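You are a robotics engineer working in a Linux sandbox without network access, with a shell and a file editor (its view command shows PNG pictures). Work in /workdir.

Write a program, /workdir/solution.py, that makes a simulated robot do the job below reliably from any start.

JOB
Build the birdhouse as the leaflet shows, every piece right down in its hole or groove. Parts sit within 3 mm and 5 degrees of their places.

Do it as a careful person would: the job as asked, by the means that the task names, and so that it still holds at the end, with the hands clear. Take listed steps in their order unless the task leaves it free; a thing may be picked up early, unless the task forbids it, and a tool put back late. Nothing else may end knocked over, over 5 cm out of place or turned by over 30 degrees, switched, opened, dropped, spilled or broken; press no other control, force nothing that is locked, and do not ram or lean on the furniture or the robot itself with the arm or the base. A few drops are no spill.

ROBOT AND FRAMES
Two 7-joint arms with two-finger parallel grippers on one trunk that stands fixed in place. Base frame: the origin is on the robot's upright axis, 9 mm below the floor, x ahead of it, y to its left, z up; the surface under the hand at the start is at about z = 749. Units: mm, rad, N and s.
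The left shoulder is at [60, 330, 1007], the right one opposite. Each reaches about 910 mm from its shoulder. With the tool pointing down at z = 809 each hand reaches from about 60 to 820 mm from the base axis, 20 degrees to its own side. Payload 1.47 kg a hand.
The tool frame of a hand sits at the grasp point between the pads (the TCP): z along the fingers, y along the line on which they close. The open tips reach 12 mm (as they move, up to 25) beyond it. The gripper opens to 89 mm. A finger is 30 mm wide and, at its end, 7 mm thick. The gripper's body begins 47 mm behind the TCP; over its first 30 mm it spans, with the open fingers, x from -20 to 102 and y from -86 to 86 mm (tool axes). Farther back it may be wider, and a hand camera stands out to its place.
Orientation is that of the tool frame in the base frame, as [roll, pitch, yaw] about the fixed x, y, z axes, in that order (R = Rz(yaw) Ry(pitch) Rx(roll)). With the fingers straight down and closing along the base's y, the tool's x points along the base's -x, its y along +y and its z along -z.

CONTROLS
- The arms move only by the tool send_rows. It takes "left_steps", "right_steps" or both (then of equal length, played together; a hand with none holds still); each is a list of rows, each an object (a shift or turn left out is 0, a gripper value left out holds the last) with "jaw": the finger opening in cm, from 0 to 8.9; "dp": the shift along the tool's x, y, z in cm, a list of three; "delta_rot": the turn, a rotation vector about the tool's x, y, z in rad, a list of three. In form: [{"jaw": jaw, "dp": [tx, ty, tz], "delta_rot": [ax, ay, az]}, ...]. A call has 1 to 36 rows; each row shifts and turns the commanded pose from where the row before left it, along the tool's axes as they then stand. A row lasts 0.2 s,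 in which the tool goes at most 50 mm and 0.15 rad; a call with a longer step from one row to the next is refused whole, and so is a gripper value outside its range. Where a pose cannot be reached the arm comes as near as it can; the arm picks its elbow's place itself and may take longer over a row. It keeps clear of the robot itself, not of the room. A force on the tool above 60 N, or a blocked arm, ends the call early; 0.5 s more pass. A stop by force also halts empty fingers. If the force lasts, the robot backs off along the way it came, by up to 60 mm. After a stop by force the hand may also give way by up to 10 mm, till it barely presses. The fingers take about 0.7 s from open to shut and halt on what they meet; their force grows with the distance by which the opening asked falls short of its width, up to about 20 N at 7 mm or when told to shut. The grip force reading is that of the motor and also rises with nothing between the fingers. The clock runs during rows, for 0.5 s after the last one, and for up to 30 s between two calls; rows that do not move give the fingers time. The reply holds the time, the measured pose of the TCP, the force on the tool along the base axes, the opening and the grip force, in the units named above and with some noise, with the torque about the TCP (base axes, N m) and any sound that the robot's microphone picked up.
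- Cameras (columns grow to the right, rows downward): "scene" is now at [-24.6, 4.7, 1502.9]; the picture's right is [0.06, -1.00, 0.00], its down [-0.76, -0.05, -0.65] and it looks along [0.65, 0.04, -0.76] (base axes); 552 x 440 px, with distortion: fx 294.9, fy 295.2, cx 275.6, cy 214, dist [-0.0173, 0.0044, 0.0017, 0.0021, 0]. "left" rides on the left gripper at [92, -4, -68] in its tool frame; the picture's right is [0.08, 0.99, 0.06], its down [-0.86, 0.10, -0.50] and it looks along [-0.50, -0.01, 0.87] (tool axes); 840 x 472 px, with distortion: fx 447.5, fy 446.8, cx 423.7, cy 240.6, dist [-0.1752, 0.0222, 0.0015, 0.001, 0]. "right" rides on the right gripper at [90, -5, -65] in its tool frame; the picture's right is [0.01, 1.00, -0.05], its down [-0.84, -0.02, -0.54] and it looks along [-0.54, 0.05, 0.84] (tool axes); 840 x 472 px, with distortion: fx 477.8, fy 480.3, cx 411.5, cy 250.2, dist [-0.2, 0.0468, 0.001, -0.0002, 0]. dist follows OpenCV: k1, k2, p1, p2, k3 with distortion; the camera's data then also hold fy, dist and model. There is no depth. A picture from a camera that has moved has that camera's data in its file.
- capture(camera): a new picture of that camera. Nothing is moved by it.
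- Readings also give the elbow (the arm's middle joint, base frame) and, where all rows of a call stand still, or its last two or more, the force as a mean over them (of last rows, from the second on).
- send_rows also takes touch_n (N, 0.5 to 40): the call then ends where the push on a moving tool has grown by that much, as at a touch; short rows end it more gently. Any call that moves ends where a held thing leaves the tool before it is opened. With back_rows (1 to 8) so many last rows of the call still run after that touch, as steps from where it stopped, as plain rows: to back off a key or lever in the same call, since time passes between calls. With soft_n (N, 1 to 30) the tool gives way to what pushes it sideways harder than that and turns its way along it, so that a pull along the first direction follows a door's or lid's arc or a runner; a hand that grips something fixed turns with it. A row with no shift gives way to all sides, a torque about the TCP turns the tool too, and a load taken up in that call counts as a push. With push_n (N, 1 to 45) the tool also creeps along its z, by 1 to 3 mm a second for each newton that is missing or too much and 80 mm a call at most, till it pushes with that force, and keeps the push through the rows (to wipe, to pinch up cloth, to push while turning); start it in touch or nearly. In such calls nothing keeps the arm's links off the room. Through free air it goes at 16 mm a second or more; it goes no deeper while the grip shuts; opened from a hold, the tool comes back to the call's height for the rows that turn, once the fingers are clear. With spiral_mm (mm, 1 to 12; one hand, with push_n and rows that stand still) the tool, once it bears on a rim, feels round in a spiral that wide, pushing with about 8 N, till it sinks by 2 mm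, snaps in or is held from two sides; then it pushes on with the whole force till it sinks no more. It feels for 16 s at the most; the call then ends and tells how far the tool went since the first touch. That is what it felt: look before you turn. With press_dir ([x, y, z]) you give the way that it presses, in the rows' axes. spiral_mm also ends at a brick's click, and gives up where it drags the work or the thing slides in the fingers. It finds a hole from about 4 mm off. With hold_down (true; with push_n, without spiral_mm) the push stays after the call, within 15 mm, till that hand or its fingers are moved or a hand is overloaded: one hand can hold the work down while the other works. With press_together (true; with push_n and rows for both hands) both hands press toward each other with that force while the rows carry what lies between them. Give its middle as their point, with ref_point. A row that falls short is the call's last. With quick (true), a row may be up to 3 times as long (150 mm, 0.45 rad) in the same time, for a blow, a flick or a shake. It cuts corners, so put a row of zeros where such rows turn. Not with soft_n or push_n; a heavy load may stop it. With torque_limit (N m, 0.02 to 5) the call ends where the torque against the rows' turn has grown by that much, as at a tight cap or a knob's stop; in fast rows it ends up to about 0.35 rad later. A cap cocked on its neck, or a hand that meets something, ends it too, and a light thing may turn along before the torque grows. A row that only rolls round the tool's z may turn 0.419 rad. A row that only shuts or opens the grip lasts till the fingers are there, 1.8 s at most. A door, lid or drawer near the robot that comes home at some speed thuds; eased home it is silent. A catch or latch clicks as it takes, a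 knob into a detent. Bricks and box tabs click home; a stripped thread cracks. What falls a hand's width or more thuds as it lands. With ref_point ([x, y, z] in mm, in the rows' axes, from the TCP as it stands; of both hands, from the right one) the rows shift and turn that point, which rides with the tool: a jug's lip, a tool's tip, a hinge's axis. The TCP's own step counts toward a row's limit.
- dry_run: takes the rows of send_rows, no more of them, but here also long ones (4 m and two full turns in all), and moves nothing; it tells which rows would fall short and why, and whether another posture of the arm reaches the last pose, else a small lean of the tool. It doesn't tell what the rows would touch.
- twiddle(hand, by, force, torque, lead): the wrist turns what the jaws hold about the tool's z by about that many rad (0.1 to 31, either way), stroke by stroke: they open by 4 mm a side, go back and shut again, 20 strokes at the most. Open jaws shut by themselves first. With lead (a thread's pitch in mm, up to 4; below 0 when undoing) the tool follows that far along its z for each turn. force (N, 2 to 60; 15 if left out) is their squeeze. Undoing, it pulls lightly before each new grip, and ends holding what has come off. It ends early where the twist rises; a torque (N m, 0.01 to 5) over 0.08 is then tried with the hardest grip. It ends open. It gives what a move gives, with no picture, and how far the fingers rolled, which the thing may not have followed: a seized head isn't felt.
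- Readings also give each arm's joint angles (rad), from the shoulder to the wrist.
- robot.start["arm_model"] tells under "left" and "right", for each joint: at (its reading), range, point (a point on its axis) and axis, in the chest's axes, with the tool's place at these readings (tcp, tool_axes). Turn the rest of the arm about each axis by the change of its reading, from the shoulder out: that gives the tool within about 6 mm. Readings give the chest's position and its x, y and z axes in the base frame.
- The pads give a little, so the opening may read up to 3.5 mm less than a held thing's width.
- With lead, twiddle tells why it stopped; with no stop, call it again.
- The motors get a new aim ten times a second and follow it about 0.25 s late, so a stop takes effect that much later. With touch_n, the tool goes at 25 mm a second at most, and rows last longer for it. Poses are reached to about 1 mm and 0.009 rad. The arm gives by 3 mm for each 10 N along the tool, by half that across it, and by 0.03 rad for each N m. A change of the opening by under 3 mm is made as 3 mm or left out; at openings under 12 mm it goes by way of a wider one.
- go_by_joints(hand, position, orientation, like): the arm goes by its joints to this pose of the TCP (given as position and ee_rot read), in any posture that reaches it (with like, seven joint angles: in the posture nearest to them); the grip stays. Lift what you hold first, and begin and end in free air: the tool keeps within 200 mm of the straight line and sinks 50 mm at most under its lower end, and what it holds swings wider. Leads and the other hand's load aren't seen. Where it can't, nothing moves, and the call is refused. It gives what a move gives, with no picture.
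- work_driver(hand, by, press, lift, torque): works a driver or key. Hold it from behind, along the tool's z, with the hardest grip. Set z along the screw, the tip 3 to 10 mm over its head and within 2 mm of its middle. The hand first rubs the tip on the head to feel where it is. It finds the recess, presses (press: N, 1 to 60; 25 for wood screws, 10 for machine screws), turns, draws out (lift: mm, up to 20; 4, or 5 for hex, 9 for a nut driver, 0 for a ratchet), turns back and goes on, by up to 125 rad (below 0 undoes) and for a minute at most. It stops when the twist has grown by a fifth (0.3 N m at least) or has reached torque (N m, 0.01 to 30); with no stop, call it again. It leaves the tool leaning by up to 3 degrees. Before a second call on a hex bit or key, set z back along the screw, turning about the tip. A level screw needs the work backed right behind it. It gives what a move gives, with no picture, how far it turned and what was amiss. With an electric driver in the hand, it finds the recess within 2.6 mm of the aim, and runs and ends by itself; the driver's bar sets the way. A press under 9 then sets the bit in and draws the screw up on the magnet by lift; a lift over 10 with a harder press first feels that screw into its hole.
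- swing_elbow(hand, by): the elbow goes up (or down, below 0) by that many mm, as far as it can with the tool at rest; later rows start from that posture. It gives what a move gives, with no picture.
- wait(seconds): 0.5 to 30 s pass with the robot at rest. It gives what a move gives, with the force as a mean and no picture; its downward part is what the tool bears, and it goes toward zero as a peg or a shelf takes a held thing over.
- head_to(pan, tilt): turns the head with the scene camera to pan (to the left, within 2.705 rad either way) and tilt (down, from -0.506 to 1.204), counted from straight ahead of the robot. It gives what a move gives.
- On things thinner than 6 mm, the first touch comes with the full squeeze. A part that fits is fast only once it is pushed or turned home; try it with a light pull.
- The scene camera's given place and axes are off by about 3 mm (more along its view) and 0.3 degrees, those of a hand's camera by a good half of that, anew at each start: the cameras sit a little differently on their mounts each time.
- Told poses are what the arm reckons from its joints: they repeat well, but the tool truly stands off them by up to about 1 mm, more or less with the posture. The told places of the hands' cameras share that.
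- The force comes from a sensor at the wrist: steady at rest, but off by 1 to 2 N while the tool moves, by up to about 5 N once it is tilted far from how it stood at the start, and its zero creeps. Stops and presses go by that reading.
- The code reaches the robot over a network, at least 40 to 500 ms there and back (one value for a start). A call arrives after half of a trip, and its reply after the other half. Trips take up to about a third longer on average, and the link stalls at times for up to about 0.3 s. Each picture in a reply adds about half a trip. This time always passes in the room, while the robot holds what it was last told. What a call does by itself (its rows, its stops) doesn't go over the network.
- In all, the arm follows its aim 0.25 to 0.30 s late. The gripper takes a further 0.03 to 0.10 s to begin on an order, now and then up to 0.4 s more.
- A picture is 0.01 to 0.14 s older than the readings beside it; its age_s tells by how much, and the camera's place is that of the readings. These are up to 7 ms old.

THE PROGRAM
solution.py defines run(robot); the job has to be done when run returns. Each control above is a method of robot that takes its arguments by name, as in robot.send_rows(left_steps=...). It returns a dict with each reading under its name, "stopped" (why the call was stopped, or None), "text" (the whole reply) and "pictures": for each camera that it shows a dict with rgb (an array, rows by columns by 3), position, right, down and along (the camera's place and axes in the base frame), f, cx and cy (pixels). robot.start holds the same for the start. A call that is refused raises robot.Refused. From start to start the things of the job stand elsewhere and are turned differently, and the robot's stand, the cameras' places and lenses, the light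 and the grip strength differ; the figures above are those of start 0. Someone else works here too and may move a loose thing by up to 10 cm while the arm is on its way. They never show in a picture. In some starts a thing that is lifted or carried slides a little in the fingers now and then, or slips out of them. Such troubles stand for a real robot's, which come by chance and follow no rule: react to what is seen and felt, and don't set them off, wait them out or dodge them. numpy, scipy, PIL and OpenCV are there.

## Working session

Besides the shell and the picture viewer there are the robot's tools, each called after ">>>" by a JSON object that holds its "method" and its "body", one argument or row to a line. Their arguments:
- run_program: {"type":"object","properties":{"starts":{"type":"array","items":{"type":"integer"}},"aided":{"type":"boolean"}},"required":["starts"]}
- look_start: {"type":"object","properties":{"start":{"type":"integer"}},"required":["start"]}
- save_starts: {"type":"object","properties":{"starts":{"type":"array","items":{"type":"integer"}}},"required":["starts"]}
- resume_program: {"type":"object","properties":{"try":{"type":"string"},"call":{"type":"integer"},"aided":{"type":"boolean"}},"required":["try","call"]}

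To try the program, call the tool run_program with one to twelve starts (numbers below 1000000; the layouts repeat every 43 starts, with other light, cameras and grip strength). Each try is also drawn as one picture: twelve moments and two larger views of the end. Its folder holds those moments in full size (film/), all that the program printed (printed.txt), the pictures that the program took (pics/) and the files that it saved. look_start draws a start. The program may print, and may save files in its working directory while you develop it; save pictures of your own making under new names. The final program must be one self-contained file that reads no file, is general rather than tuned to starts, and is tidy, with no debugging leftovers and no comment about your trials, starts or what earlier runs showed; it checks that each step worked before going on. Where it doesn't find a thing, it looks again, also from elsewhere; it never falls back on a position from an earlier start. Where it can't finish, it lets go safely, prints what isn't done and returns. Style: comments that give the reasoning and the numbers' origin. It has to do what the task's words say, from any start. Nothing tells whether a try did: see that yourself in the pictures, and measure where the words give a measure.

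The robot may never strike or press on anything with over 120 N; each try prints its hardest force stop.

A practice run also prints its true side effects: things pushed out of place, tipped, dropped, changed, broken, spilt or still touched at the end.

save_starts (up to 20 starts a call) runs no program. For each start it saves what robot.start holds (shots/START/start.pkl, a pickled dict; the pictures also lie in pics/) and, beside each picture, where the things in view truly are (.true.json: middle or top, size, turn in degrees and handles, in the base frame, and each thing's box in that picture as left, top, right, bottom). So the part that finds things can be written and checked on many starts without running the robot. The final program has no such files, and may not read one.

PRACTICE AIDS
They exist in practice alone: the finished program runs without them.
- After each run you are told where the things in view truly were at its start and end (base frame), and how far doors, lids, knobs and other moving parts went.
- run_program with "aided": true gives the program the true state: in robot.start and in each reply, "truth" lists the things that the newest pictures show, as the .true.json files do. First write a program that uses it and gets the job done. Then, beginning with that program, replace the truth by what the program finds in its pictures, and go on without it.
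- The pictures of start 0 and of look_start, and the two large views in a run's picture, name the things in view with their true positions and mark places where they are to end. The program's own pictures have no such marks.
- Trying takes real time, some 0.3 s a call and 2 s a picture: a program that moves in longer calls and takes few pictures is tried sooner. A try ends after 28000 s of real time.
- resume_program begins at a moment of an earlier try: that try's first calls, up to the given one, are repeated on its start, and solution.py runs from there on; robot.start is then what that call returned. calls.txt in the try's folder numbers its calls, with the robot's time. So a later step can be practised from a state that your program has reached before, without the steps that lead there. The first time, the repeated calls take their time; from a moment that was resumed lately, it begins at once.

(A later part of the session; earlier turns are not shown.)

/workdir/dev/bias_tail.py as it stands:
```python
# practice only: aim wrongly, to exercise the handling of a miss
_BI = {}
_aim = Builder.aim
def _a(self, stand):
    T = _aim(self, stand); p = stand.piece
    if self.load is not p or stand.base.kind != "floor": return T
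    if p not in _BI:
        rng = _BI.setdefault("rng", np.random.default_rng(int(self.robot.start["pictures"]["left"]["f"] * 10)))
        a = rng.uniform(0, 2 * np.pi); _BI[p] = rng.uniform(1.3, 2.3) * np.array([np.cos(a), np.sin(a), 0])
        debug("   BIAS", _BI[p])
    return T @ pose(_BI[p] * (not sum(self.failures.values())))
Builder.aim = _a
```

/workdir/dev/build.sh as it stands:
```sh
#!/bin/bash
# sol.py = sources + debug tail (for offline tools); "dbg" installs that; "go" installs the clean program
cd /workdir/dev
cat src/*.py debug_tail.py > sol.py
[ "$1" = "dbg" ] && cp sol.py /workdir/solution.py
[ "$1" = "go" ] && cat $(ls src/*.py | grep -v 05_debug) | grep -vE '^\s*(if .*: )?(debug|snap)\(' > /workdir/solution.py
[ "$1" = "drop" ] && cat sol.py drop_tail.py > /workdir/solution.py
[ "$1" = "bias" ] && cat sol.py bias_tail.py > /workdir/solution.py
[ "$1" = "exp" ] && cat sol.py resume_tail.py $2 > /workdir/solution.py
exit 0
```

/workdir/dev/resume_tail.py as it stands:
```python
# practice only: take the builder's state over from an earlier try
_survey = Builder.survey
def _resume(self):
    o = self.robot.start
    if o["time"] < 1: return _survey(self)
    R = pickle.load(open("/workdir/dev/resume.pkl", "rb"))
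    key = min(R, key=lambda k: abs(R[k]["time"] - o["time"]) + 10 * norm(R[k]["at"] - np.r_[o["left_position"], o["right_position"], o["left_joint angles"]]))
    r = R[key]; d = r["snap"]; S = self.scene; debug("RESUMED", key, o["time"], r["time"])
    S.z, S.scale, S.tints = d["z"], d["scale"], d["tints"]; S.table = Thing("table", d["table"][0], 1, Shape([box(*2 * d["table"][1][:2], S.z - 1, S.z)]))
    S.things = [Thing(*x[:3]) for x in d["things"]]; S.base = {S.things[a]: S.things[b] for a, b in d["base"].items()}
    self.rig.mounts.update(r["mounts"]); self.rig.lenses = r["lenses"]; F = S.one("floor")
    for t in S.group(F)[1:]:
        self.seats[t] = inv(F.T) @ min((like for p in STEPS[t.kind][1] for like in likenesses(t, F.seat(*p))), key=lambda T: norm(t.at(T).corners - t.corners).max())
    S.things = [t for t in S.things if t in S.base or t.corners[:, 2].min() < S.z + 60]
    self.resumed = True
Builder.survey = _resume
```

```bash
cd /workdir/dev; ./build.sh go; cp -r src src_052; cd ..; awk 'length>100{print FILENAME": "FNR": "length}' solution.py; grep -cE 'debug|snap\(' solution.py; md5sum solution.py; uptime; ps aux --sort=-rss | head -4 | cut -c1-150
```

```text
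0
c3431fa461eed267f6622777aefbd6aa  solution.py
 19:49:55 up 22:19,  0 users,  load average: 0.10, 0.60, 1.21
USER       PID %CPU %MEM    VSZ   RSS TTY      STAT START   TIME COMMAND
root         1  0.4  0.3  67216 14320 ?        S<Ll Jan04   6:23 /process_api --firecracker-init --addr 0.0.0.0:2024 --max-ws-buffer-size 32768 --bloc
agent    14176  0.0  0.1   7112  4232 ?        R    19:49   0:00 ps aux --sort=-rss
```

>>> {"method": "run_program", "body": {
  "starts": [269,271,273,274,275,276]
}}

```text
start 269: the program ran to its end; ended at 930 s after 533 calls; force stops 0; side effects: none; picture: runs/052_start269/film.png
truly, at the start (base frame, mm): birdhouse floor middle [559.0, -138.0, 749.0], turned 27.0 degrees; grooved corner post middle [681.0, -365.0, 807.0], turned 87.0 degrees; grooved corner post middle [678.0, -429.0, 807.0], turned 87.0 degrees; grooved corner post middle [675.0, -493.0, 807.0], turned 87.0 degrees; grooved corner post middle [671.0, -557.0, 807.0], turned 87.0 degrees; pink door wall middle [717.0, 242.0, 795.0], turned -123.0 degrees; cream window wall middle [649.0, 139.0, 795.0], turned -123.0 degrees; green plain wall middle [790.0, 195.0, 795.0], turned 57.0 degrees; cream window wall middle [722.0, 91.0, 795.0], turned 57.0 degrees; picket fence middle [598.0, -370.0, 773.0], turned 87.0 degrees; picket fence middle [590.0, -544.0, 773.0], turned 87.0 degrees; yellow perch middle [763.0, -75.0, 765.0], turned -33.0 degrees; pine ceiling board middle [477.0, -464.0, 754.0], turned 0.0 degrees; blue roof middle [526.0, 184.0, 781.0], turned -13.0 degrees; red chimney middle [785.0, -480.0, 760.0], turned 13.0 degrees; wall block middle [720.0, 167.0, 750.0], turned -123.0 degrees
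truly, at the end (base frame, mm): birdhouse floor middle [560.0, -138.0, 749.0], turned 27.0 degrees; grooved corner post middle [525.0, -188.0, 805.0], turned 117.0 degrees; grooved corner post middle [620.0, -139.0, 805.0], turned -153.0 degrees; grooved corner post middle [572.0, -44.0, 805.0], turned -153.0 degrees; grooved corner post middle [477.0, -93.0, 805.0], turned 117.0 degrees; cream window wall middle [596.0, -92.0, 807.0], turned 118.0 degrees; green plain wall middle [524.0, -69.0, 807.0], turned 27.0 degrees; cream window wall middle [501.0, -141.0, 807.0], turned -63.0 degrees; picket fence middle [641.0, -192.0, 772.0], turned 27.0 degrees; picket fence middle [555.0, -235.0, 772.0], turned 27.0 degrees; pine ceiling board middle [549.0, -115.0, 872.0], turned 27.0 degrees; blue roof middle [550.0, -115.0, 907.0], turned 27.0 degrees; red chimney middle [550.0, -115.0, 960.0], turned 27.0 degrees
The birdhouse is built.

start 271: the program ran to its end; ended at 1028 s after 520 calls; force stops 0; side effects: none; picture: runs/052_start271/film.png
truly, at the start (base frame, mm): birdhouse floor middle [409.0, 2.0, 752.0], turned 158.0 degrees; grooved corner post middle [640.0, -85.0, 817.0], turned 91.0 degrees; grooved corner post middle [641.0, -155.0, 817.0], turned 91.0 degrees; grooved corner post middle [641.0, -226.0, 817.0], turned 91.0 degrees; grooved corner post middle [642.0, -297.0, 817.0], turned 91.0 degrees; pink door wall middle [670.0, 391.0, 804.0], turned 94.0 degrees; cream window wall middle [680.0, 254.0, 804.0], turned 94.0 degrees; green plain wall middle [574.0, 384.0, 804.0], turned -86.0 degrees; cream window wall middle [583.0, 247.0, 804.0], turned -86.0 degrees; picket fence middle [549.0, -95.0, 779.0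], turned 91.0 degrees; picket fence middle [551.0, -288.0, 779.0], turned 91.0 degrees; yellow perch middle [333.0, -363.0, 770.0], turned 180.0 degrees; pine ceiling board middle [408.0, -243.0, 758.0], turned 86.0 degrees; blue roof middle [422.0, 281.0, 787.0], turned 86.0 degrees; red chimney middle [615.0, -471.0, 764.0], turned 169.0 degrees; post block middle [593.0, -191.0, 753.0], turned -89.0 degrees
truly, at the end (base frame, mm): birdhouse floor middle [409.0, 2.0, 752.0], turned 158.0 degrees; grooved corner post middle [322.0, -57.0, 815.0], turned 66.0 degrees; grooved corner post middle [432.0, -101.0, 815.0], turned 68.0 degrees; grooved corner post middle [366.0, 53.0, 815.0], turned 67.0 degrees; green plain wall middle [377.0, -80.0, 817.0], turned 158.0 degrees; cream window wall middle [345.0, -3.0, 817.0], turned -112.0 degrees; picket fence middle [395.0, 108.0, 777.0], turned 158.0 degrees; yellow perch middle [434.0, 64.0, 779.0], turned -92.0 degrees; pine ceiling board middle [399.0, -24.0, 889.0], turned 158.0 degrees; blue roof middle [399.0, -25.0, 928.0], turned -22.0 degrees; red chimney middle [400.0, -25.0, 986.0], turned -112.0 degrees
The birdhouse is built.

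start 273: the program ran to its end; ended at 988 s after 510 calls; force stops 0; side effects: none; picture: runs/052_start273/film.png
truly, at the start (base frame, mm): birdhouse floor middle [467.0, 18.0, 748.0], turned 163.0 degrees; grooved corner post middle [713.0, -229.0, 805.0], turned 68.0 degrees; grooved corner post middle [689.0, -287.0, 805.0], turned 68.0 degrees; grooved corner post middle [666.0, -345.0, 805.0], turned 68.0 degrees; grooved corner post middle [642.0, -403.0, 805.0], turned 68.0 degrees; pink door wall middle [464.0, 325.0, 794.0], turned -77.0 degrees; cream window wall middle [520.0, 463.0, 794.0], turned 103.0 degrees; green plain wall middle [547.0, 344.0, 794.0], turned 103.0 degrees; cream window wall middle [436.0, 444.0, 794.0], turned -77.0 degrees; picket fence middle [635.0, -206.0, 772.0], turned 68.0 degrees; picket fence middle [570.0, -364.0, 772.0], turned 68.0 degrees; yellow perch middle [437.0, -164.0, 764.0], turned 28.0 degrees; pine ceiling board middle [446.0, -364.0, 753.0], turned -14.0 degrees; blue roof middle [678.0, 292.0, 779.0], turned 5.0 degrees; red chimney middle [683.0, -438.0, 759.0], turned -106.0 degrees; post block middle [638.0, -300.0, 749.0], turned -112.0 degrees
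truly, at the end (base frame, mm): birdhouse floor middle [468.0, 19.0, 748.0], turned 163.0 degrees; grooved corner post middle [527.0, 29.0, 803.0], turned 163.0 degrees; grooved corner post middle [396.0, -40.0, 803.0], turned 73.0 degrees; grooved corner post middle [496.0, -71.0, 803.0], turned 73.0 degrees; grooved corner post middle [426.0, 61.0, 803.0], turned 163.0 degrees; pink door wall middle [477.0, 45.0, 805.0], turned -17.0 degrees; cream window wall middle [411.0, 10.0, 805.0], turned -107.0 degrees; green plain wall middle [446.0, -55.0, 805.0], turned 163.0 degrees; picket fence middle [538.0, 84.0, 770.0], turned 163.0 degrees; picket fence middle [447.0, 112.0, 770.0], turned 163.0 degrees; yellow perch middle [486.0, 75.0, 772.0], turned 126.0 degrees; pine ceiling board middle [461.0, -5.0, 869.0], turned 73.0 degrees; blue roof middle [461.0, -6.0, 904.0], turned -17.0 degrees; red chimney middle [461.0, -6.0, 956.0], turned -107.0 degrees; wall block middle [490.0, 394.0, 749.0], turned 103.0 degrees
The birdhouse is built.

start 274: the program ran to its end; ended at 929 s after 519 calls; force stops 0; side effects: none; picture: runs/052_start274/film.png
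truly, at the start (base frame, mm): birdhouse floor middle [457.0, 135.0, 742.0], turned -94.0 degrees; grooved corner post middle [561.0, -24.0, 806.0], turned 95.0 degrees; grooved corner post middle [567.0, -93.0, 806.0], turned 95.0 degrees; grooved corner post middle [573.0, -163.0, 806.0], turned 95.0 degrees; grooved corner post middle [580.0, -232.0, 806.0], turned 95.0 degrees; pink door wall middle [481.0, 465.0, 793.0], turned -97.0 degrees; cream window wall middle [575.0, 454.0, 793.0], turned -97.0 degrees; green plain wall middle [465.0, 331.0, 793.0], turned 83.0 degrees; cream window wall middle [559.0, 320.0, 793.0], turned 83.0 degrees; picket fence middle [472.0, -41.0, 769.0], turned 95.0 degrees; picket fence middle [489.0, -231.0, 769.0], turned 95.0 degrees; yellow perch middle [505.0, -309.0, 760.0], turned -115.0 degrees; pine ceiling board middle [348.0, -107.0, 748.0], turned -83.0 degrees; blue roof middle [326.0, 427.0, 777.0], turned 25.0 degrees; red chimney middle [641.0, -75.0, 754.0], turned -76.0 degrees; wall block middle [520.0, 393.0, 743.0], turned -97.0 degrees
truly, at the end (base frame, mm): birdhouse floor middle [458.0, 135.0, 742.0], turned -94.0 degrees; grooved corner post middle [423.0, 79.0, 804.0], turned 85.0 degrees; grooved corner post middle [432.0, 195.0, 804.0], turned 175.0 degrees; pink door wall middle [428.0, 137.0, 806.0], turned 86.0 degrees; picket fence middle [370.0, 195.0, 767.0], turned -94.0 degrees; picket fence middle [362.0, 89.0, 767.0], turned -94.0 degrees; yellow perch middle [392.0, 140.0, 768.0], turned -23.0 degrees; pine ceiling board middle [486.0, 133.0, 877.0], turned -4.0 degrees; blue roof middle [486.0, 134.0, 915.0], turned 86.0 degrees; red chimney middle [486.0, 134.0, 973.0], turned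 -95.0 degrees; wall block middle [520.0, 393.0, 743.0], turned -97.0 degrees
The birdhouse is built.

start 275: the program ran to its end; ended at 1097 s after 558 calls; force stops 0; side effects: none; picture: runs/052_start275/film.png
truly, at the start (base frame, mm): birdhouse floor middle [503.0, 150.0, 743.0], turned 146.0 degrees; grooved corner post middle [680.0, -65.0, 804.0], turned 84.0 degrees; grooved corner post middle [673.0, -131.0, 804.0], turned 84.0 degrees; grooved corner post middle [666.0, -196.0, 804.0], turned -93.0 degrees; grooved corner post middle [659.0, -262.0, 804.0], turned 84.0 degrees; pink door wall middle [584.0, 414.0, 792.0], turned 85.0 degrees; cream window wall middle [683.0, 534.0, 792.0], turned -95.0 degrees; green plain wall middle [594.0, 541.0, 792.0], turned -95.0 degrees; cream window wall middle [673.0, 407.0, 792.0], turned 85.0 degrees; picket fence middle [594.0, -65.0, 769.0], turned 84.0 degrees; picket fence middle [575.0, -244.0, 769.0], turned 84.0 degrees; yellow perch middle [792.0, -206.0, 760.0], turned 173.0 degrees; pine ceiling board middle [435.0, -214.0, 749.0], turned 17.0 degrees; blue roof middle [430.0, 403.0, 776.0], turned 141.0 degrees; red chimney middle [519.0, -58.0, 755.0], turned -127.0 degrees
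truly, at the end (base frame, mm): birdhouse floor middle [503.0, 151.0, 743.0], turned 146.0 degrees; grooved corner post middle [475.0, 205.0, 802.0], turned 56.0 degrees; grooved corner post middle [413.0, 115.0, 802.0], turned -124.0 degrees; grooved corner post middle [504.0, 52.0, 802.0], turned 146.0 degrees; green plain wall middle [458.0, 83.0, 804.0], turned 145.0 degrees; cream window wall middle [444.0, 159.0, 804.0], turned 56.0 degrees; picket fence middle [512.0, 250.0, 767.0], turned 145.0 degrees; picket fence middle [594.0, 194.0, 767.0], turned -34.0 degrees; blue roof middle [487.0, 128.0, 907.0], turned 146.0 degrees; red chimney middle [487.0, 128.0, 962.0], turned -125.0 degrees
The birdhouse is built.

start 276: the program ran to its end; ended at 967 s after 528 calls; force stops 0; side effects: none; picture: runs/052_start276/film.png
truly, at the start (base frame, mm): birdhouse floor middle [525.0, 33.0, 744.0], turned 171.0 degrees; grooved corner post middle [556.0, -162.0, 804.0], turned 91.0 degrees; grooved corner post middle [557.0, -227.0, 804.0], turned 3.0 degrees; grooved corner post middle [558.0, -292.0, 804.0], turned 94.0 degrees; grooved corner post middle [560.0, -357.0, 804.0], turned 91.0 degrees; pink door wall middle [664.0, 336.0, 792.0], turned -112.0 degrees; cream window wall middle [616.0, 218.0, 792.0], turned 68.0 degrees; green plain wall middle [581.0, 369.0, 792.0], turned 68.0 degrees; cream window wall middle [534.0, 252.0, 792.0], turned -112.0 degrees; picket fence middle [472.0, -172.0, 769.0], turned 91.0 degrees; picket fence middle [476.0, -349.0, 769.0], turned 91.0 degrees; yellow perch middle [365.0, 50.0, 761.0], turned 44.0 degrees; pine ceiling board middle [336.0, -240.0, 750.0], turned -98.0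 degrees; blue roof middle [396.0, 370.0, 777.0], turned -95.0 degrees; red chimney middle [434.0, -352.0, 755.0], turned -102.0 degrees; post block middle [514.0, -260.0, 745.0], turned -89.0 degrees
truly, at the end (base frame, mm): birdhouse floor middle [525.0, 33.0, 744.0], turned 171.0 degrees; grooved corner post middle [459.0, -38.0, 802.0], turned 81.0 degrees; grooved corner post middle [583.0, 53.0, 802.0], turned 175.0 degrees; grooved corner post middle [475.0, 70.0, 802.0], turned -99.0 degrees; pink door wall middle [528.0, 61.0, 804.0], turned 170.0 degrees; green plain wall middle [513.0, -46.0, 804.0], turned -9.0 degrees; cream window wall middle [467.0, 15.0, 804.0], turned 82.0 degrees; picket fence middle [490.0, 126.0, 767.0], turned 171.0 degrees; picket fence middle [587.0, 111.0, 767.0], turned 171.0 degrees; yellow perch middle [534.0, 94.0, 769.0], turned -152.0 degrees; pine ceiling board middle [522.0, 8.0, 870.0], turned -99.0 degrees; blue roof middle [522.0, 7.0, 906.0], turned 171.0 degrees; red chimney middle [523.0, 7.0, 960.0], turned -99.0 degrees; post block middle [513.0, -260.0, 745.0], turned -89.0 degrees
The birdhouse is built.
```

```bash
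cd /workdir && md5sum solution.py && wc -l solution.py && ls runs | tail -12
```

```text
c3431fa461eed267f6622777aefbd6aa  solution.py
2473 solution.py
051_start228
051_start229
051_start239
051_start246
051_start261
051_start262
052_start269
052_start271
052_start273
052_start274
052_start275
052_start276
```

>>> {"method": "run_program", "body": {
  "starts": [277,278,279,280,281,282],
  "aided": false
}}

```text
start 277: the program ran to its end; ended at 1049 s after 546 calls; force stops 0; side effects: none; picture: runs/053_start277/film.png
truly, at the start (base frame, mm): birdhouse floor middle [560.0, 102.0, 745.0], turned 89.0 degrees; grooved corner post middle [669.0, -124.0, 808.0], turned 100.0 degrees; grooved corner post middle [681.0, -192.0, 808.0], turned 100.0 degrees; grooved corner post middle [694.0, -260.0, 808.0], turned 100.0 degrees; grooved corner post middle [706.0, -327.0, 808.0], turned 100.0 degrees; pink door wall middle [479.0, 357.0, 795.0], turned 91.0 degrees; cream window wall middle [477.0, 491.0, 795.0], turned 91.0 degrees; green plain wall middle [571.0, 492.0, 795.0], turned 91.0 degrees; cream window wall middle [573.0, 359.0, 795.0], turned 91.0 degrees; picket fence middle [583.0, -149.0, 771.0], turned 100.0 degrees; picket fence middle [617.0, -334.0, 771.0], turned 100.0 degrees; yellow perch middle [334.0, 54.0, 762.0], turned 111.0 degrees; pine ceiling board middle [443.0, -171.0, 750.0], turned 107.0 degrees; blue roof middle [327.0, 322.0, 779.0], turned -21.0 degrees; red chimney middle [730.0, -86.0, 745.0], turned 84.0 degrees; wall block middle [525.0, 425.0, 746.0], turned -89.0 degrees
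truly, at the end (base frame, mm): birdhouse floor middle [561.0, 102.0, 745.0], turned 89.0 degrees; grooved corner post middle [476.0, 45.0, 806.0], turned -1.0 degrees; grooved corner post middle [477.0, 160.0, 806.0], turned -92.0 degrees; green plain wall middle [477.0, 102.0, 808.0], turned -91.0 degrees; pine ceiling board middle [534.0, 102.0, 878.0], turned 89.0 degrees; blue roof middle [535.0, 103.0, 916.0], turned -91.0 degrees; red chimney middle [536.0, 103.0, 973.0], turned -1.0 degrees; wall block middle [525.0, 425.0, 746.0], turned -89.0 degrees
The birdhouse is built.

start 278: the program ran to its end; ended at 1477 s after 673 calls; force stops 0; side effects: none; picture: runs/053_start278/film.png
truly, at the start (base frame, mm): birdhouse floor middle [477.0, -2.0, 751.0], turned 69.0 degrees; grooved corner post middle [619.0, -218.0, 814.0], turned 89.0 degrees; grooved corner post middle [617.0, -288.0, 814.0], turned 89.0 degrees; grooved corner post middle [616.0, -357.0, 814.0], turned 89.0 degrees; grooved corner post middle [614.0, -426.0, 814.0], turned 89.0 degrees; pink door wall middle [537.0, 216.0, 801.0], turned 84.0 degrees; cream window wall middle [553.0, 350.0, 801.0], turned 84.0 degrees; green plain wall middle [631.0, 206.0, 801.0], turned 84.0 degrees; cream window wall middle [647.0, 339.0, 801.0], turned 84.0 degrees; picket fence middle [529.0, -226.0, 777.0], turned 89.0 degrees; picket fence middle [525.0, -415.0, 777.0], turned 89.0 degrees; yellow perch middle [447.0, -141.0, 768.0], turned -93.0 degrees; pine ceiling board middle [384.0, -298.0, 756.0], turned -97.0 degrees; blue roof middle [371.0, 265.0, 785.0], turned -153.0 degrees; red chimney middle [696.0, -335.0, 763.0], turned -68.0 degrees; post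 block middle [569.0, -321.0, 752.0], turned -91.0 degrees
truly, at the end (base frame, mm): birdhouse floor middle [477.0, -2.0, 751.0], turned 69.0 degrees; grooved corner post middle [418.0, 82.0, 812.0], turned 69.0 degrees; grooved corner post middle [377.0, -26.0, 812.0], turned -109.0 degrees; green plain wall middle [398.0, 29.0, 814.0], turned 69.0 degrees; cream window wall middle [432.0, -46.0, 814.0], turned -21.0 degrees; picket fence middle [544.0, -83.0, 775.0], turned 69.0 degrees; pine ceiling board middle [452.0, 8.0, 885.0], turned -21.0 degrees; blue roof middle [452.0, 9.0, 923.0], turned -111.0 degrees; red chimney middle [695.0, -393.0, 763.0], turned -56.0 degrees; post block middle [569.0, -322.0, 752.0], turned -91.0 degrees
the chimney isn't where it was; trying again
Stopped, as no hand can bring the chimney to its place. Not built in: chimney.

start 279: the program ran to its end; ended at 922 s after 528 calls; force stops 0; side effects: none; picture: runs/053_start279/film.png
truly, at the start (base frame, mm): birdhouse floor middle [559.0, 13.0, 761.0], turned -172.0 degrees; grooved corner post middle [626.0, -154.0, 819.0], turned 104.0 degrees; grooved corner post middle [642.0, -215.0, 819.0], turned 104.0 degrees; grooved corner post middle [658.0, -277.0, 819.0], turned 104.0 degrees; grooved corner post middle [674.0, -339.0, 819.0], turned 104.0 degrees; pink door wall middle [676.0, 345.0, 807.0], turned 63.0 degrees; cream window wall middle [753.0, 305.0, 807.0], turned -117.0 degrees; green plain wall middle [619.0, 236.0, 807.0], turned -117.0 degrees; cream window wall middle [696.0, 196.0, 807.0], turned 63.0 degrees; picket fence middle [549.0, -183.0, 785.0], turned 104.0 degrees; picket fence middle [593.0, -351.0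, 785.0], turned 104.0 degrees; yellow perch middle [801.0, -375.0, 777.0], turned 111.0 degrees; pine ceiling board middle [425.0, -352.0, 766.0], turned 69.0 degrees; blue roof middle [489.0, 253.0, 792.0], turned 57.0 degrees; red chimney middle [691.0, -436.0, 772.0], turned 96.0 degrees; post block middle [608.0, -257.0, 762.0], turned -76.0 degrees
truly, at the end (base frame, mm): birdhouse floor middle [560.0, 13.0, 761.0], turned -172.0 degrees; grooved corner post middle [609.0, 48.0, 817.0], turned 98.0 degrees; grooved corner post middle [504.0, 34.0, 817.0], turned -171.0 degrees; grooved corner post middle [518.0, -72.0, 817.0], turned -172.0 degrees; pink door wall middle [557.0, 41.0, 819.0], turned 8.0 degrees; cream window wall middle [512.0, -19.0, 819.0], turned -83.0 degrees; picket fence middle [501.0, 90.0, 783.0], turned -172.0 degrees; picket fence middle [597.0, 102.0, 783.0], turned -172.0 degrees; yellow perch middle [552.0, 72.0, 785.0], turned 33.0 degrees; pine ceiling board middle [564.0, -12.0, 883.0], turned 98.0 degrees; blue roof middle [565.0, -12.0, 919.0], turned 7.0 degrees; red chimney middle [565.0, -12.0, 971.0], turned 97.0 degrees
The birdhouse is built.

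start 280: the program ran to its end; ended at 902 s after 532 calls; force stops 0; side effects: none; picture: runs/053_start280/film.png
truly, at the start (base frame, mm): birdhouse floor middle [515.0, -49.0, 753.0], turned -107.0 degrees; grooved corner post middle [690.0, 327.0, 809.0], turned 90.0 degrees; grooved corner post middle [690.0, 265.0, 809.0], turned 90.0 degrees; grooved corner post middle [689.0, 204.0, 809.0], turned 90.0 degrees; grooved corner post middle [689.0, 143.0, 809.0], turned 90.0 degrees; pink door wall middle [623.0, -254.0, 798.0], turned 77.0 degrees; cream window wall middle [595.0, -369.0, 798.0], turned 77.0 degrees; green plain wall middle [542.0, -234.0, 798.0], turned 77.0 degrees; cream window wall middle [514.0, -350.0, 798.0], turned 77.0 degrees; picket fence middle [611.0, 319.0, 776.0], turned 90.0 degrees; picket fence middle [610.0, 152.0, 776.0], turned 90.0 degrees; yellow perch middle [389.0, -230.0, 769.0], turned 155.0 degrees; pine ceiling board middle [325.0, -375.0, 758.0], turned -32.0 degrees; blue roof middle [429.0, 266.0, 783.0], turned -98.0 degrees; red chimney middle [338.0, -40.0, 763.0], turned 127.0 degrees; wall block middle [568.0, -302.0, 754.0], turned -103.0 degrees
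truly, at the end (base frame, mm): birdhouse floor middle [515.0, -49.0, 753.0], turned -107.0 degrees; grooved corner post middle [505.0, 7.0, 807.0], turned 75.0 degrees; grooved corner post middle [475.0, -91.0, 807.0], turned 163.0 degrees; grooved corner post middle [603.0, -22.0, 807.0], turned 163.0 degrees; pink door wall middle [490.0, -42.0, 809.0], turned 73.0 degrees; cream window wall middle [554.0, -7.0, 809.0], turned -16.0 degrees; picket fence middle [452.0, 18.0, 775.0], turned -107.0 degrees; picket fence middle [425.0, -71.0, 775.0], turned 73.0 degrees; yellow perch middle [461.0, -32.0, 776.0], turned 56.0 degrees; pine ceiling board middle [539.0, -56.0, 871.0], turned 73.0 degrees; blue roof middle [539.0, -55.0, 905.0], turned -107.0 degrees; red chimney middle [540.0, -55.0, 956.0], turned 163.0 degrees; wall block middle [568.0, -302.0, 754.0], turned -103.0 degrees
The birdhouse is built.

start 281: the program ran to its end; ended at 879 s after 532 calls; force stops 0; side effects: none; picture: runs/053_start281/film.png
truly, at the start (base frame, mm): birdhouse floor middle [450.0, -34.0, 751.0], turned -109.0 degrees; grooved corner post middle [761.0, 354.0, 810.0], turned 178.0 degrees; grooved corner post middle [760.0, 290.0, 810.0], turned 89.0 degrees; grooved corner post middle [759.0, 225.0, 810.0], turned 178.0 degrees; grooved corner post middle [758.0, 160.0, 810.0], turned 89.0 degrees; pink door wall middle [705.0, -222.0, 798.0], turned 78.0 degrees; cream window wall middle [593.0, -327.0, 798.0], turned -102.0 degrees; green plain wall middle [619.0, -204.0, 798.0], turned -102.0 degrees; cream window wall middle [680.0, -345.0, 798.0], turned 78.0 degrees; picket fence middle [678.0, 347.0, 776.0], turned 89.0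 degrees; picket fence middle [675.0, 171.0, 776.0], turned 89.0 degrees; yellow perch middle [720.0, -11.0, 767.0], turned -53.0 degrees; pine ceiling board middle [411.0, -323.0, 756.0], turned -175.0 degrees; blue roof middle [494.0, 255.0, 783.0], turned 79.0 degrees; red chimney middle [630.0, -108.0, 762.0], turned -161.0 degrees; post block middle [716.0, 258.0, 752.0], turned -91.0 degrees
truly, at the end (base frame, mm): birdhouse floor middle [450.0, -34.0, 751.0], turned -109.0 degrees; grooved corner post middle [543.0, -8.0, 808.0], turned 161.0 degrees; grooved corner post middle [406.0, -76.0, 808.0], turned 70.0 degrees; grooved corner post middle [441.0, 26.0, 808.0], turned 72.0 degrees; pink door wall middle [424.0, -25.0, 810.0], turned 71.0 degrees; cream window wall middle [457.0, -92.0, 810.0], turned 162.0 degrees; cream window wall middle [491.0, 9.0, 810.0], turned -18.0 degrees; picket fence middle [354.0, -53.0, 774.0], turned -109.0 degrees; picket fence middle [386.0, 40.0, 774.0], turned 71.0 degrees; yellow perch middle [393.0, -14.0, 775.0], turned -37.0 degrees; pine ceiling board middle [475.0, -41.0, 876.0], turned -109.0 degrees; blue roof middle [475.0, -41.0, 911.0], turned 71.0 degrees; red chimney middle [476.0, -41.0, 965.0], turned -18.0 degrees
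The birdhouse is built.

start 282: the program ran to its end; ended at 1013 s after 558 calls; force stops 0; side effects: none; picture: runs/053_start282/film.png
truly, at the start (base frame, mm): birdhouse floor middle [674.0, 66.0, 757.0], turned -5.0 degrees; grooved corner post middle [674.0, -89.0, 815.0], turned 118.0 degrees; grooved corner post middle [702.0, -147.0, 815.0], turned 116.0 degrees; grooved corner post middle [729.0, -205.0, 815.0], turned 113.0 degrees; grooved corner post middle [757.0, -262.0, 815.0], turned 116.0 degrees; pink door wall middle [659.0, 255.0, 804.0], turned 98.0 degrees; cream window wall middle [642.0, 378.0, 804.0], turned 98.0 degrees; green plain wall middle [729.0, 390.0, 804.0], turned 98.0 degrees; cream window wall middle [746.0, 267.0, 804.0], turned 98.0 degrees; picket fence middle [603.0, -133.0, 781.0], turned 116.0 degrees; picket fence middle [679.0, -290.0, 781.0], turned 116.0 degrees; yellow perch middle [416.0, 0.0, 773.0], turned 76.0 degrees; pine ceiling board middle [456.0, -203.0, 762.0], turned 76.0 degrees; blue roof middle [507.0, 274.0, 789.0], turned 114.0 degrees; red chimney middle [737.0, -379.0, 768.0], turned 154.0 degrees; post block middle [676.0, -195.0, 758.0], turned -64.0 degrees
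truly, at the end (base frame, mm): birdhouse floor middle [674.0, 66.0, 757.0], turned -5.0 degrees; grooved corner post middle [735.0, 140.0, 813.0], turned 174.0 degrees; grooved corner post middle [629.0, 149.0, 813.0], turned -94.0 degrees; grooved corner post middle [618.0, 43.0, 813.0], turned 175.0 degrees; green plain wall middle [682.0, 144.0, 815.0], turned 175.0 degrees; cream window wall middle [624.0, 96.0, 815.0], turned 84.0 degrees; picket fence middle [715.0, -22.0, 780.0], turned -5.0 degrees; picket fence middle [619.0, -14.0, 780.0], turned -5.0 degrees; yellow perch middle [669.0, 6.0, 781.0], turned 135.0 degrees; pine ceiling board middle [678.0, 92.0, 880.0], turned 175.0 degrees; blue roof middle [678.0, 91.0, 916.0], turned -6.0 degrees; red chimney middle [678.0, 91.0, 969.0], turned 175.0 degrees
The birdhouse is built.
```

View /workdir/runs/053_start278/film.png

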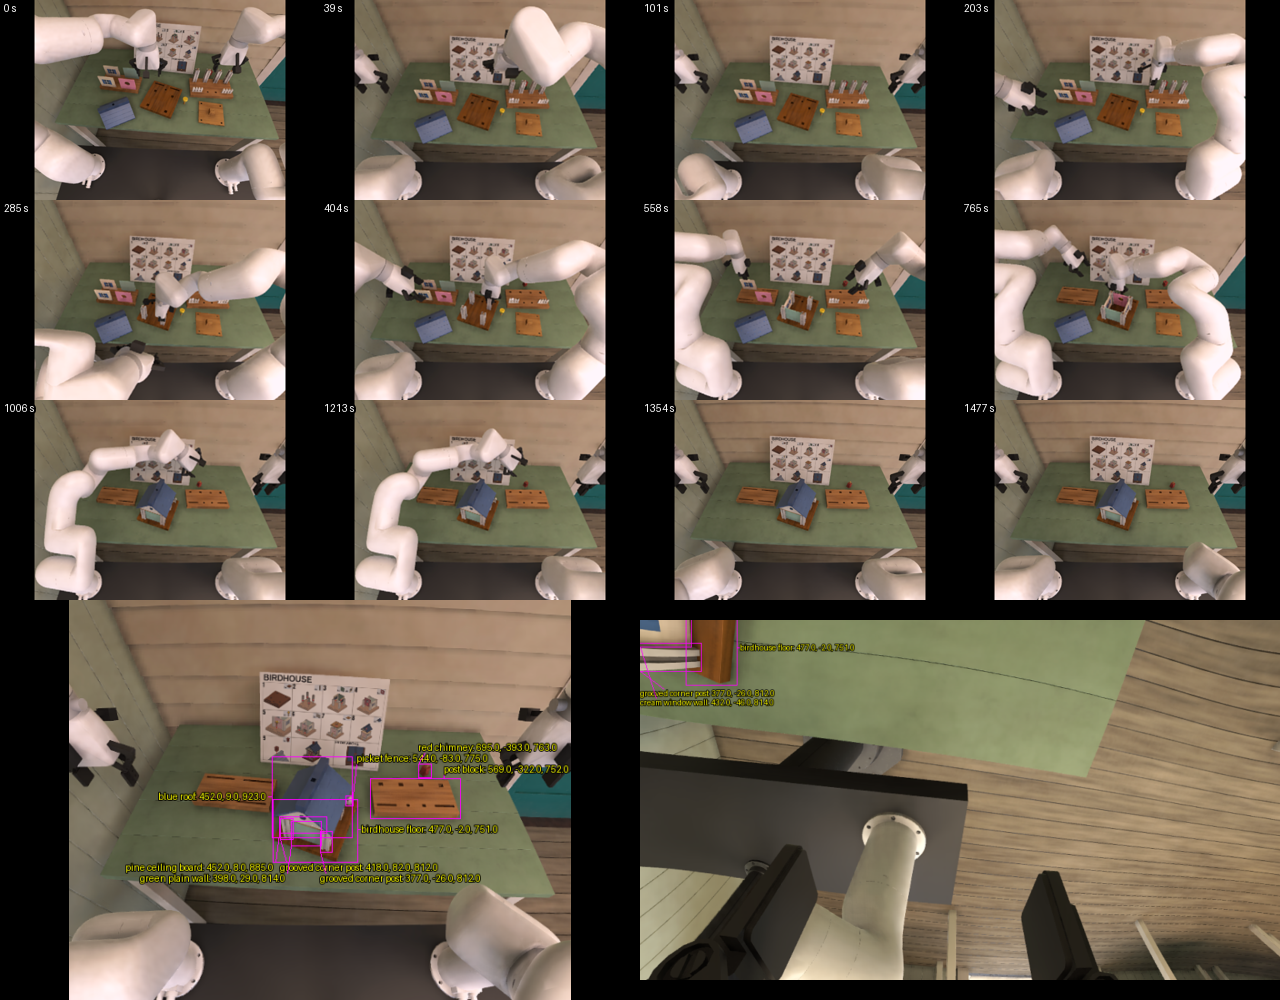

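```bash
cd /workdir && cat runs/053_start278/printed.txt; ls runs/053_start278; ls runs/053_start278/pics | tail -30; tail -190 runs/053_start278/calls.txt | cut -c1-150; ls dev/src; wc -l dev/src/*
```

```text
the chimney isn't where it was; trying again
Stopped, as no hand can bring the chimney to its place. Not built in: chimney.
calls.txt
film
film.png
pics
printed.txt
solution.py
628_left.json
628_left.png
634_left.json
634_left.png
641_right.json
641_right.png
646_right.json
646_right.png
648_scene.json
648_scene.png
664_left.json
664_left.png
669_left.json
669_left.png
677_right.json
677_right.png
682_right.json
682_right.png
684_scene.json
684_scene.png
704_left.json
704_left.png
709_left.json
709_left.png
717_right.json
717_right.png
721_right.json
721_right.png
723_scene.json
723_scene.png
484 948.8 s send_rows
485 949.9 s send_rows
486 951.9 s send_rows
487 957.2 s send_rows
488 957.6 s dry_run
489 965.3 s send_rows
490 967.0 s send_rows
491 967.3 s capture
492 968.0 s dry_run
493 973.1 s send_rows
494 973.5 s capture
495 981.1 s send_rows
496 981.5 s dry_run
497 985.7 s send_rows
498 990.4 s send_rows
499 991.0 s dry_run
500 995.7 s send_rows
501 997.0 s go_by_joints
502 998.7 s send_rows
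503 999.1 s capture
504 999.8 s dry_run
505 1005.7 s send_rows
506 1007.5 s go_by_joints
507 1008.6 s send_rows
508 1009.0 s capture
509 1015.7 s send_rows
510 1016.5 s dry_run
511 1021.6 s send_rows
512 1023.2 s go_by_joints
513 1025.2 s send_rows
514 1026.9 s send_rows
515 1027.3 s capture
516 1028.2 s dry_run
517 1035.7 s send_rows
518 1037.4 s go_by_joints
519 1038.7 s send_rows
520 1039.1 s capture
521 1045.0 s send_rows
522 1045.4 s capture
523 1055.7 s send_rows
524 1059.0 s send_rows
525 1059.4 s dry_run
526 1071.9 s send_rows
527 1073.0 s send_rows
528 1076.8 s send_rows
529 1079.9 s send_rows
530 1082.7 s send_rows
531 1087.4 s send_rows
532 1088.9 s send_rows
533 1090.4 s send_rows
534 1090.8 s dry_run
535 1092.1 s send_rows
536 1092.7 s dry_run
537 1097.5 s send_rows
538 1099.0 s go_by_joints
539 1100.9 s send_rows
540 1101.3 s capture
541 1102.1 s dry_run
542 1108.0 s send_rows
543 1109.8 s go_by_joints
544 1111.0 s send_rows
545 1111.3 s capture
546 1118.0 s send_rows
547 1118.8 s dry_run
548 1123.9 s send_rows
549 1125.4 s go_by_joints
550 1127.3 s send_rows
551 1129.2 s send_rows
552 1129.5 s capture
553 1130.5 s dry_run
554 1138.0 s send_rows
555 1139.7 s go_by_joints
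556 1141.0 s send_rows
557 1141.3 s capture
558 1147.3 s send_rows
559 1147.7 s capture
560 1158.4 s send_rows
561 1161.9 s send_rows
562 1162.2 s dry_run
563 1174.7 s send_rows
564 1175.8 s send_rows
565 1179.5 s send_rows
566 1182.6 s send_rows
567 1185.5 s send_rows
568 1190.3 s send_rows
569 1191.8 s send_rows
570 1192.2 s dry_run
571 1193.5 s send_rows
572 1195.0 s send_rows
573 1195.4 s dry_run
574 1196.7 s send_rows
575 1197.2 s dry_run
576 1202.3 s send_rows
577 1204.0 s go_by_joints
578 1205.8 s send_rows
579 1206.2 s capture
580 1207.0 s dry_run
581 1212.9 s send_rows
582 1214.7 s go_by_joints
583 1216.0 s send_rows
584 1216.4 s capture
585 1223.2 s send_rows
586 1223.9 s dry_run
587 1229.0 s send_rows
588 1230.5 s go_by_joints
589 1232.4 s send_rows
590 1234.4 s send_rows
591 1234.7 s capture
592 1235.7 s dry_run
593 1243.2 s send_rows
594 1244.8 s go_by_joints
595 1246.0 s send_rows
596 1246.4 s capture
597 1252.4 s send_rows
598 1252.7 s capture
599 1262.6 s send_rows
600 1266.1 s send_rows
601 1266.5 s dry_run
602 1278.9 s send_rows
603 1280.0 s send_rows
604 1284.0 s send_rows
605 1287.3 s send_rows
606 1290.0 s send_rows
607 1294.7 s send_rows
608 1296.2 s send_rows
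609 1297.7 s send_rows
610 1298.2 s dry_run
611 1303.4 s send_rows
612 1304.9 s go_by_joints
613 1306.7 s send_rows
614 1307.1 s capture
615 1307.9 s dry_run
616 1314.0 s send_rows
617 1315.8 s go_by_joints
618 1317.1 s send_rows
619 1317.5 s capture
620 1324.3 s send_rows
621 1325.0 s dry_run
622 1330.1 s send_rows
623 1331.6 s go_by_joints
624 1333.5 s send_rows
625 1335.4 s send_rows
626 1335.8 s capture
627 1336.7 s dry_run
628 1344.3 s send_rows
629 1345.8 s go_by_joints
630 1347.1 s send_rows
631 1347.4 s capture
632 1353.4 s send_rows
633 1353.8 s capture
634 1363.9 s send_rows
635 1367.2 s send_rows
636 1367.5 s dry_run
637 1379.9 s send_rows
638 1381.0 s send_rows
639 1385.1 s send_rows
640 1388.2 s send_rows
641 1391.1 s send_rows
642 1395.7 s send_rows
643 1397.2 s send_rows
644 1397.6 s dry_run
645 1398.9 s send_rows
646 1400.4 s send_rows
647 1400.8 s dry_run
648 1402.1 s send_rows
649 1402.6 s dry_run
650 1407.9 s send_rows
651 1409.3 s go_by_joints
652 1411.3 s send_rows
653 1411.6 s capture
654 1412.3 s dry_run
655 1418.5 s send_rows
656 1420.4 s go_by_joints
657 1421.6 s send_rows
658 1421.9 s capture
659 1429.1 s send_rows
660 1433.3 s go_by_joints
661 1434.0 s dry_run
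662 1438.9 s send_rows
663 1441.2 s send_rows
664 1443.1 s send_rows
665 1443.5 s capture
666 1444.4 s dry_run
667 1451.9 s send_rows
668 1453.0 s send_rows
669 1453.4 s capture
670 1459.3 s send_rows
671 1459.7 s capture
672 1474.8 s send_rows
673 1476.3 s send_rows
05_debug.py
10_frames.py
20_shapes.py
30_views.py
40_search.py
50_scene.py
60_plans.py
65_strokes.py
70_rig.py
80_job.py
    13 dev/src/05_debug.py
    96 dev/src/10_frames.py
   289 dev/src/20_shapes.py
   265 dev/src/30_views.py
   211 dev/src/40_search.py
   303 dev/src/50_scene.py
   339 dev/src/60_plans.py
   222 dev/src/65_strokes.py
   125 dev/src/70_rig.py
   665 dev/src/80_job.py
  2528 total
```

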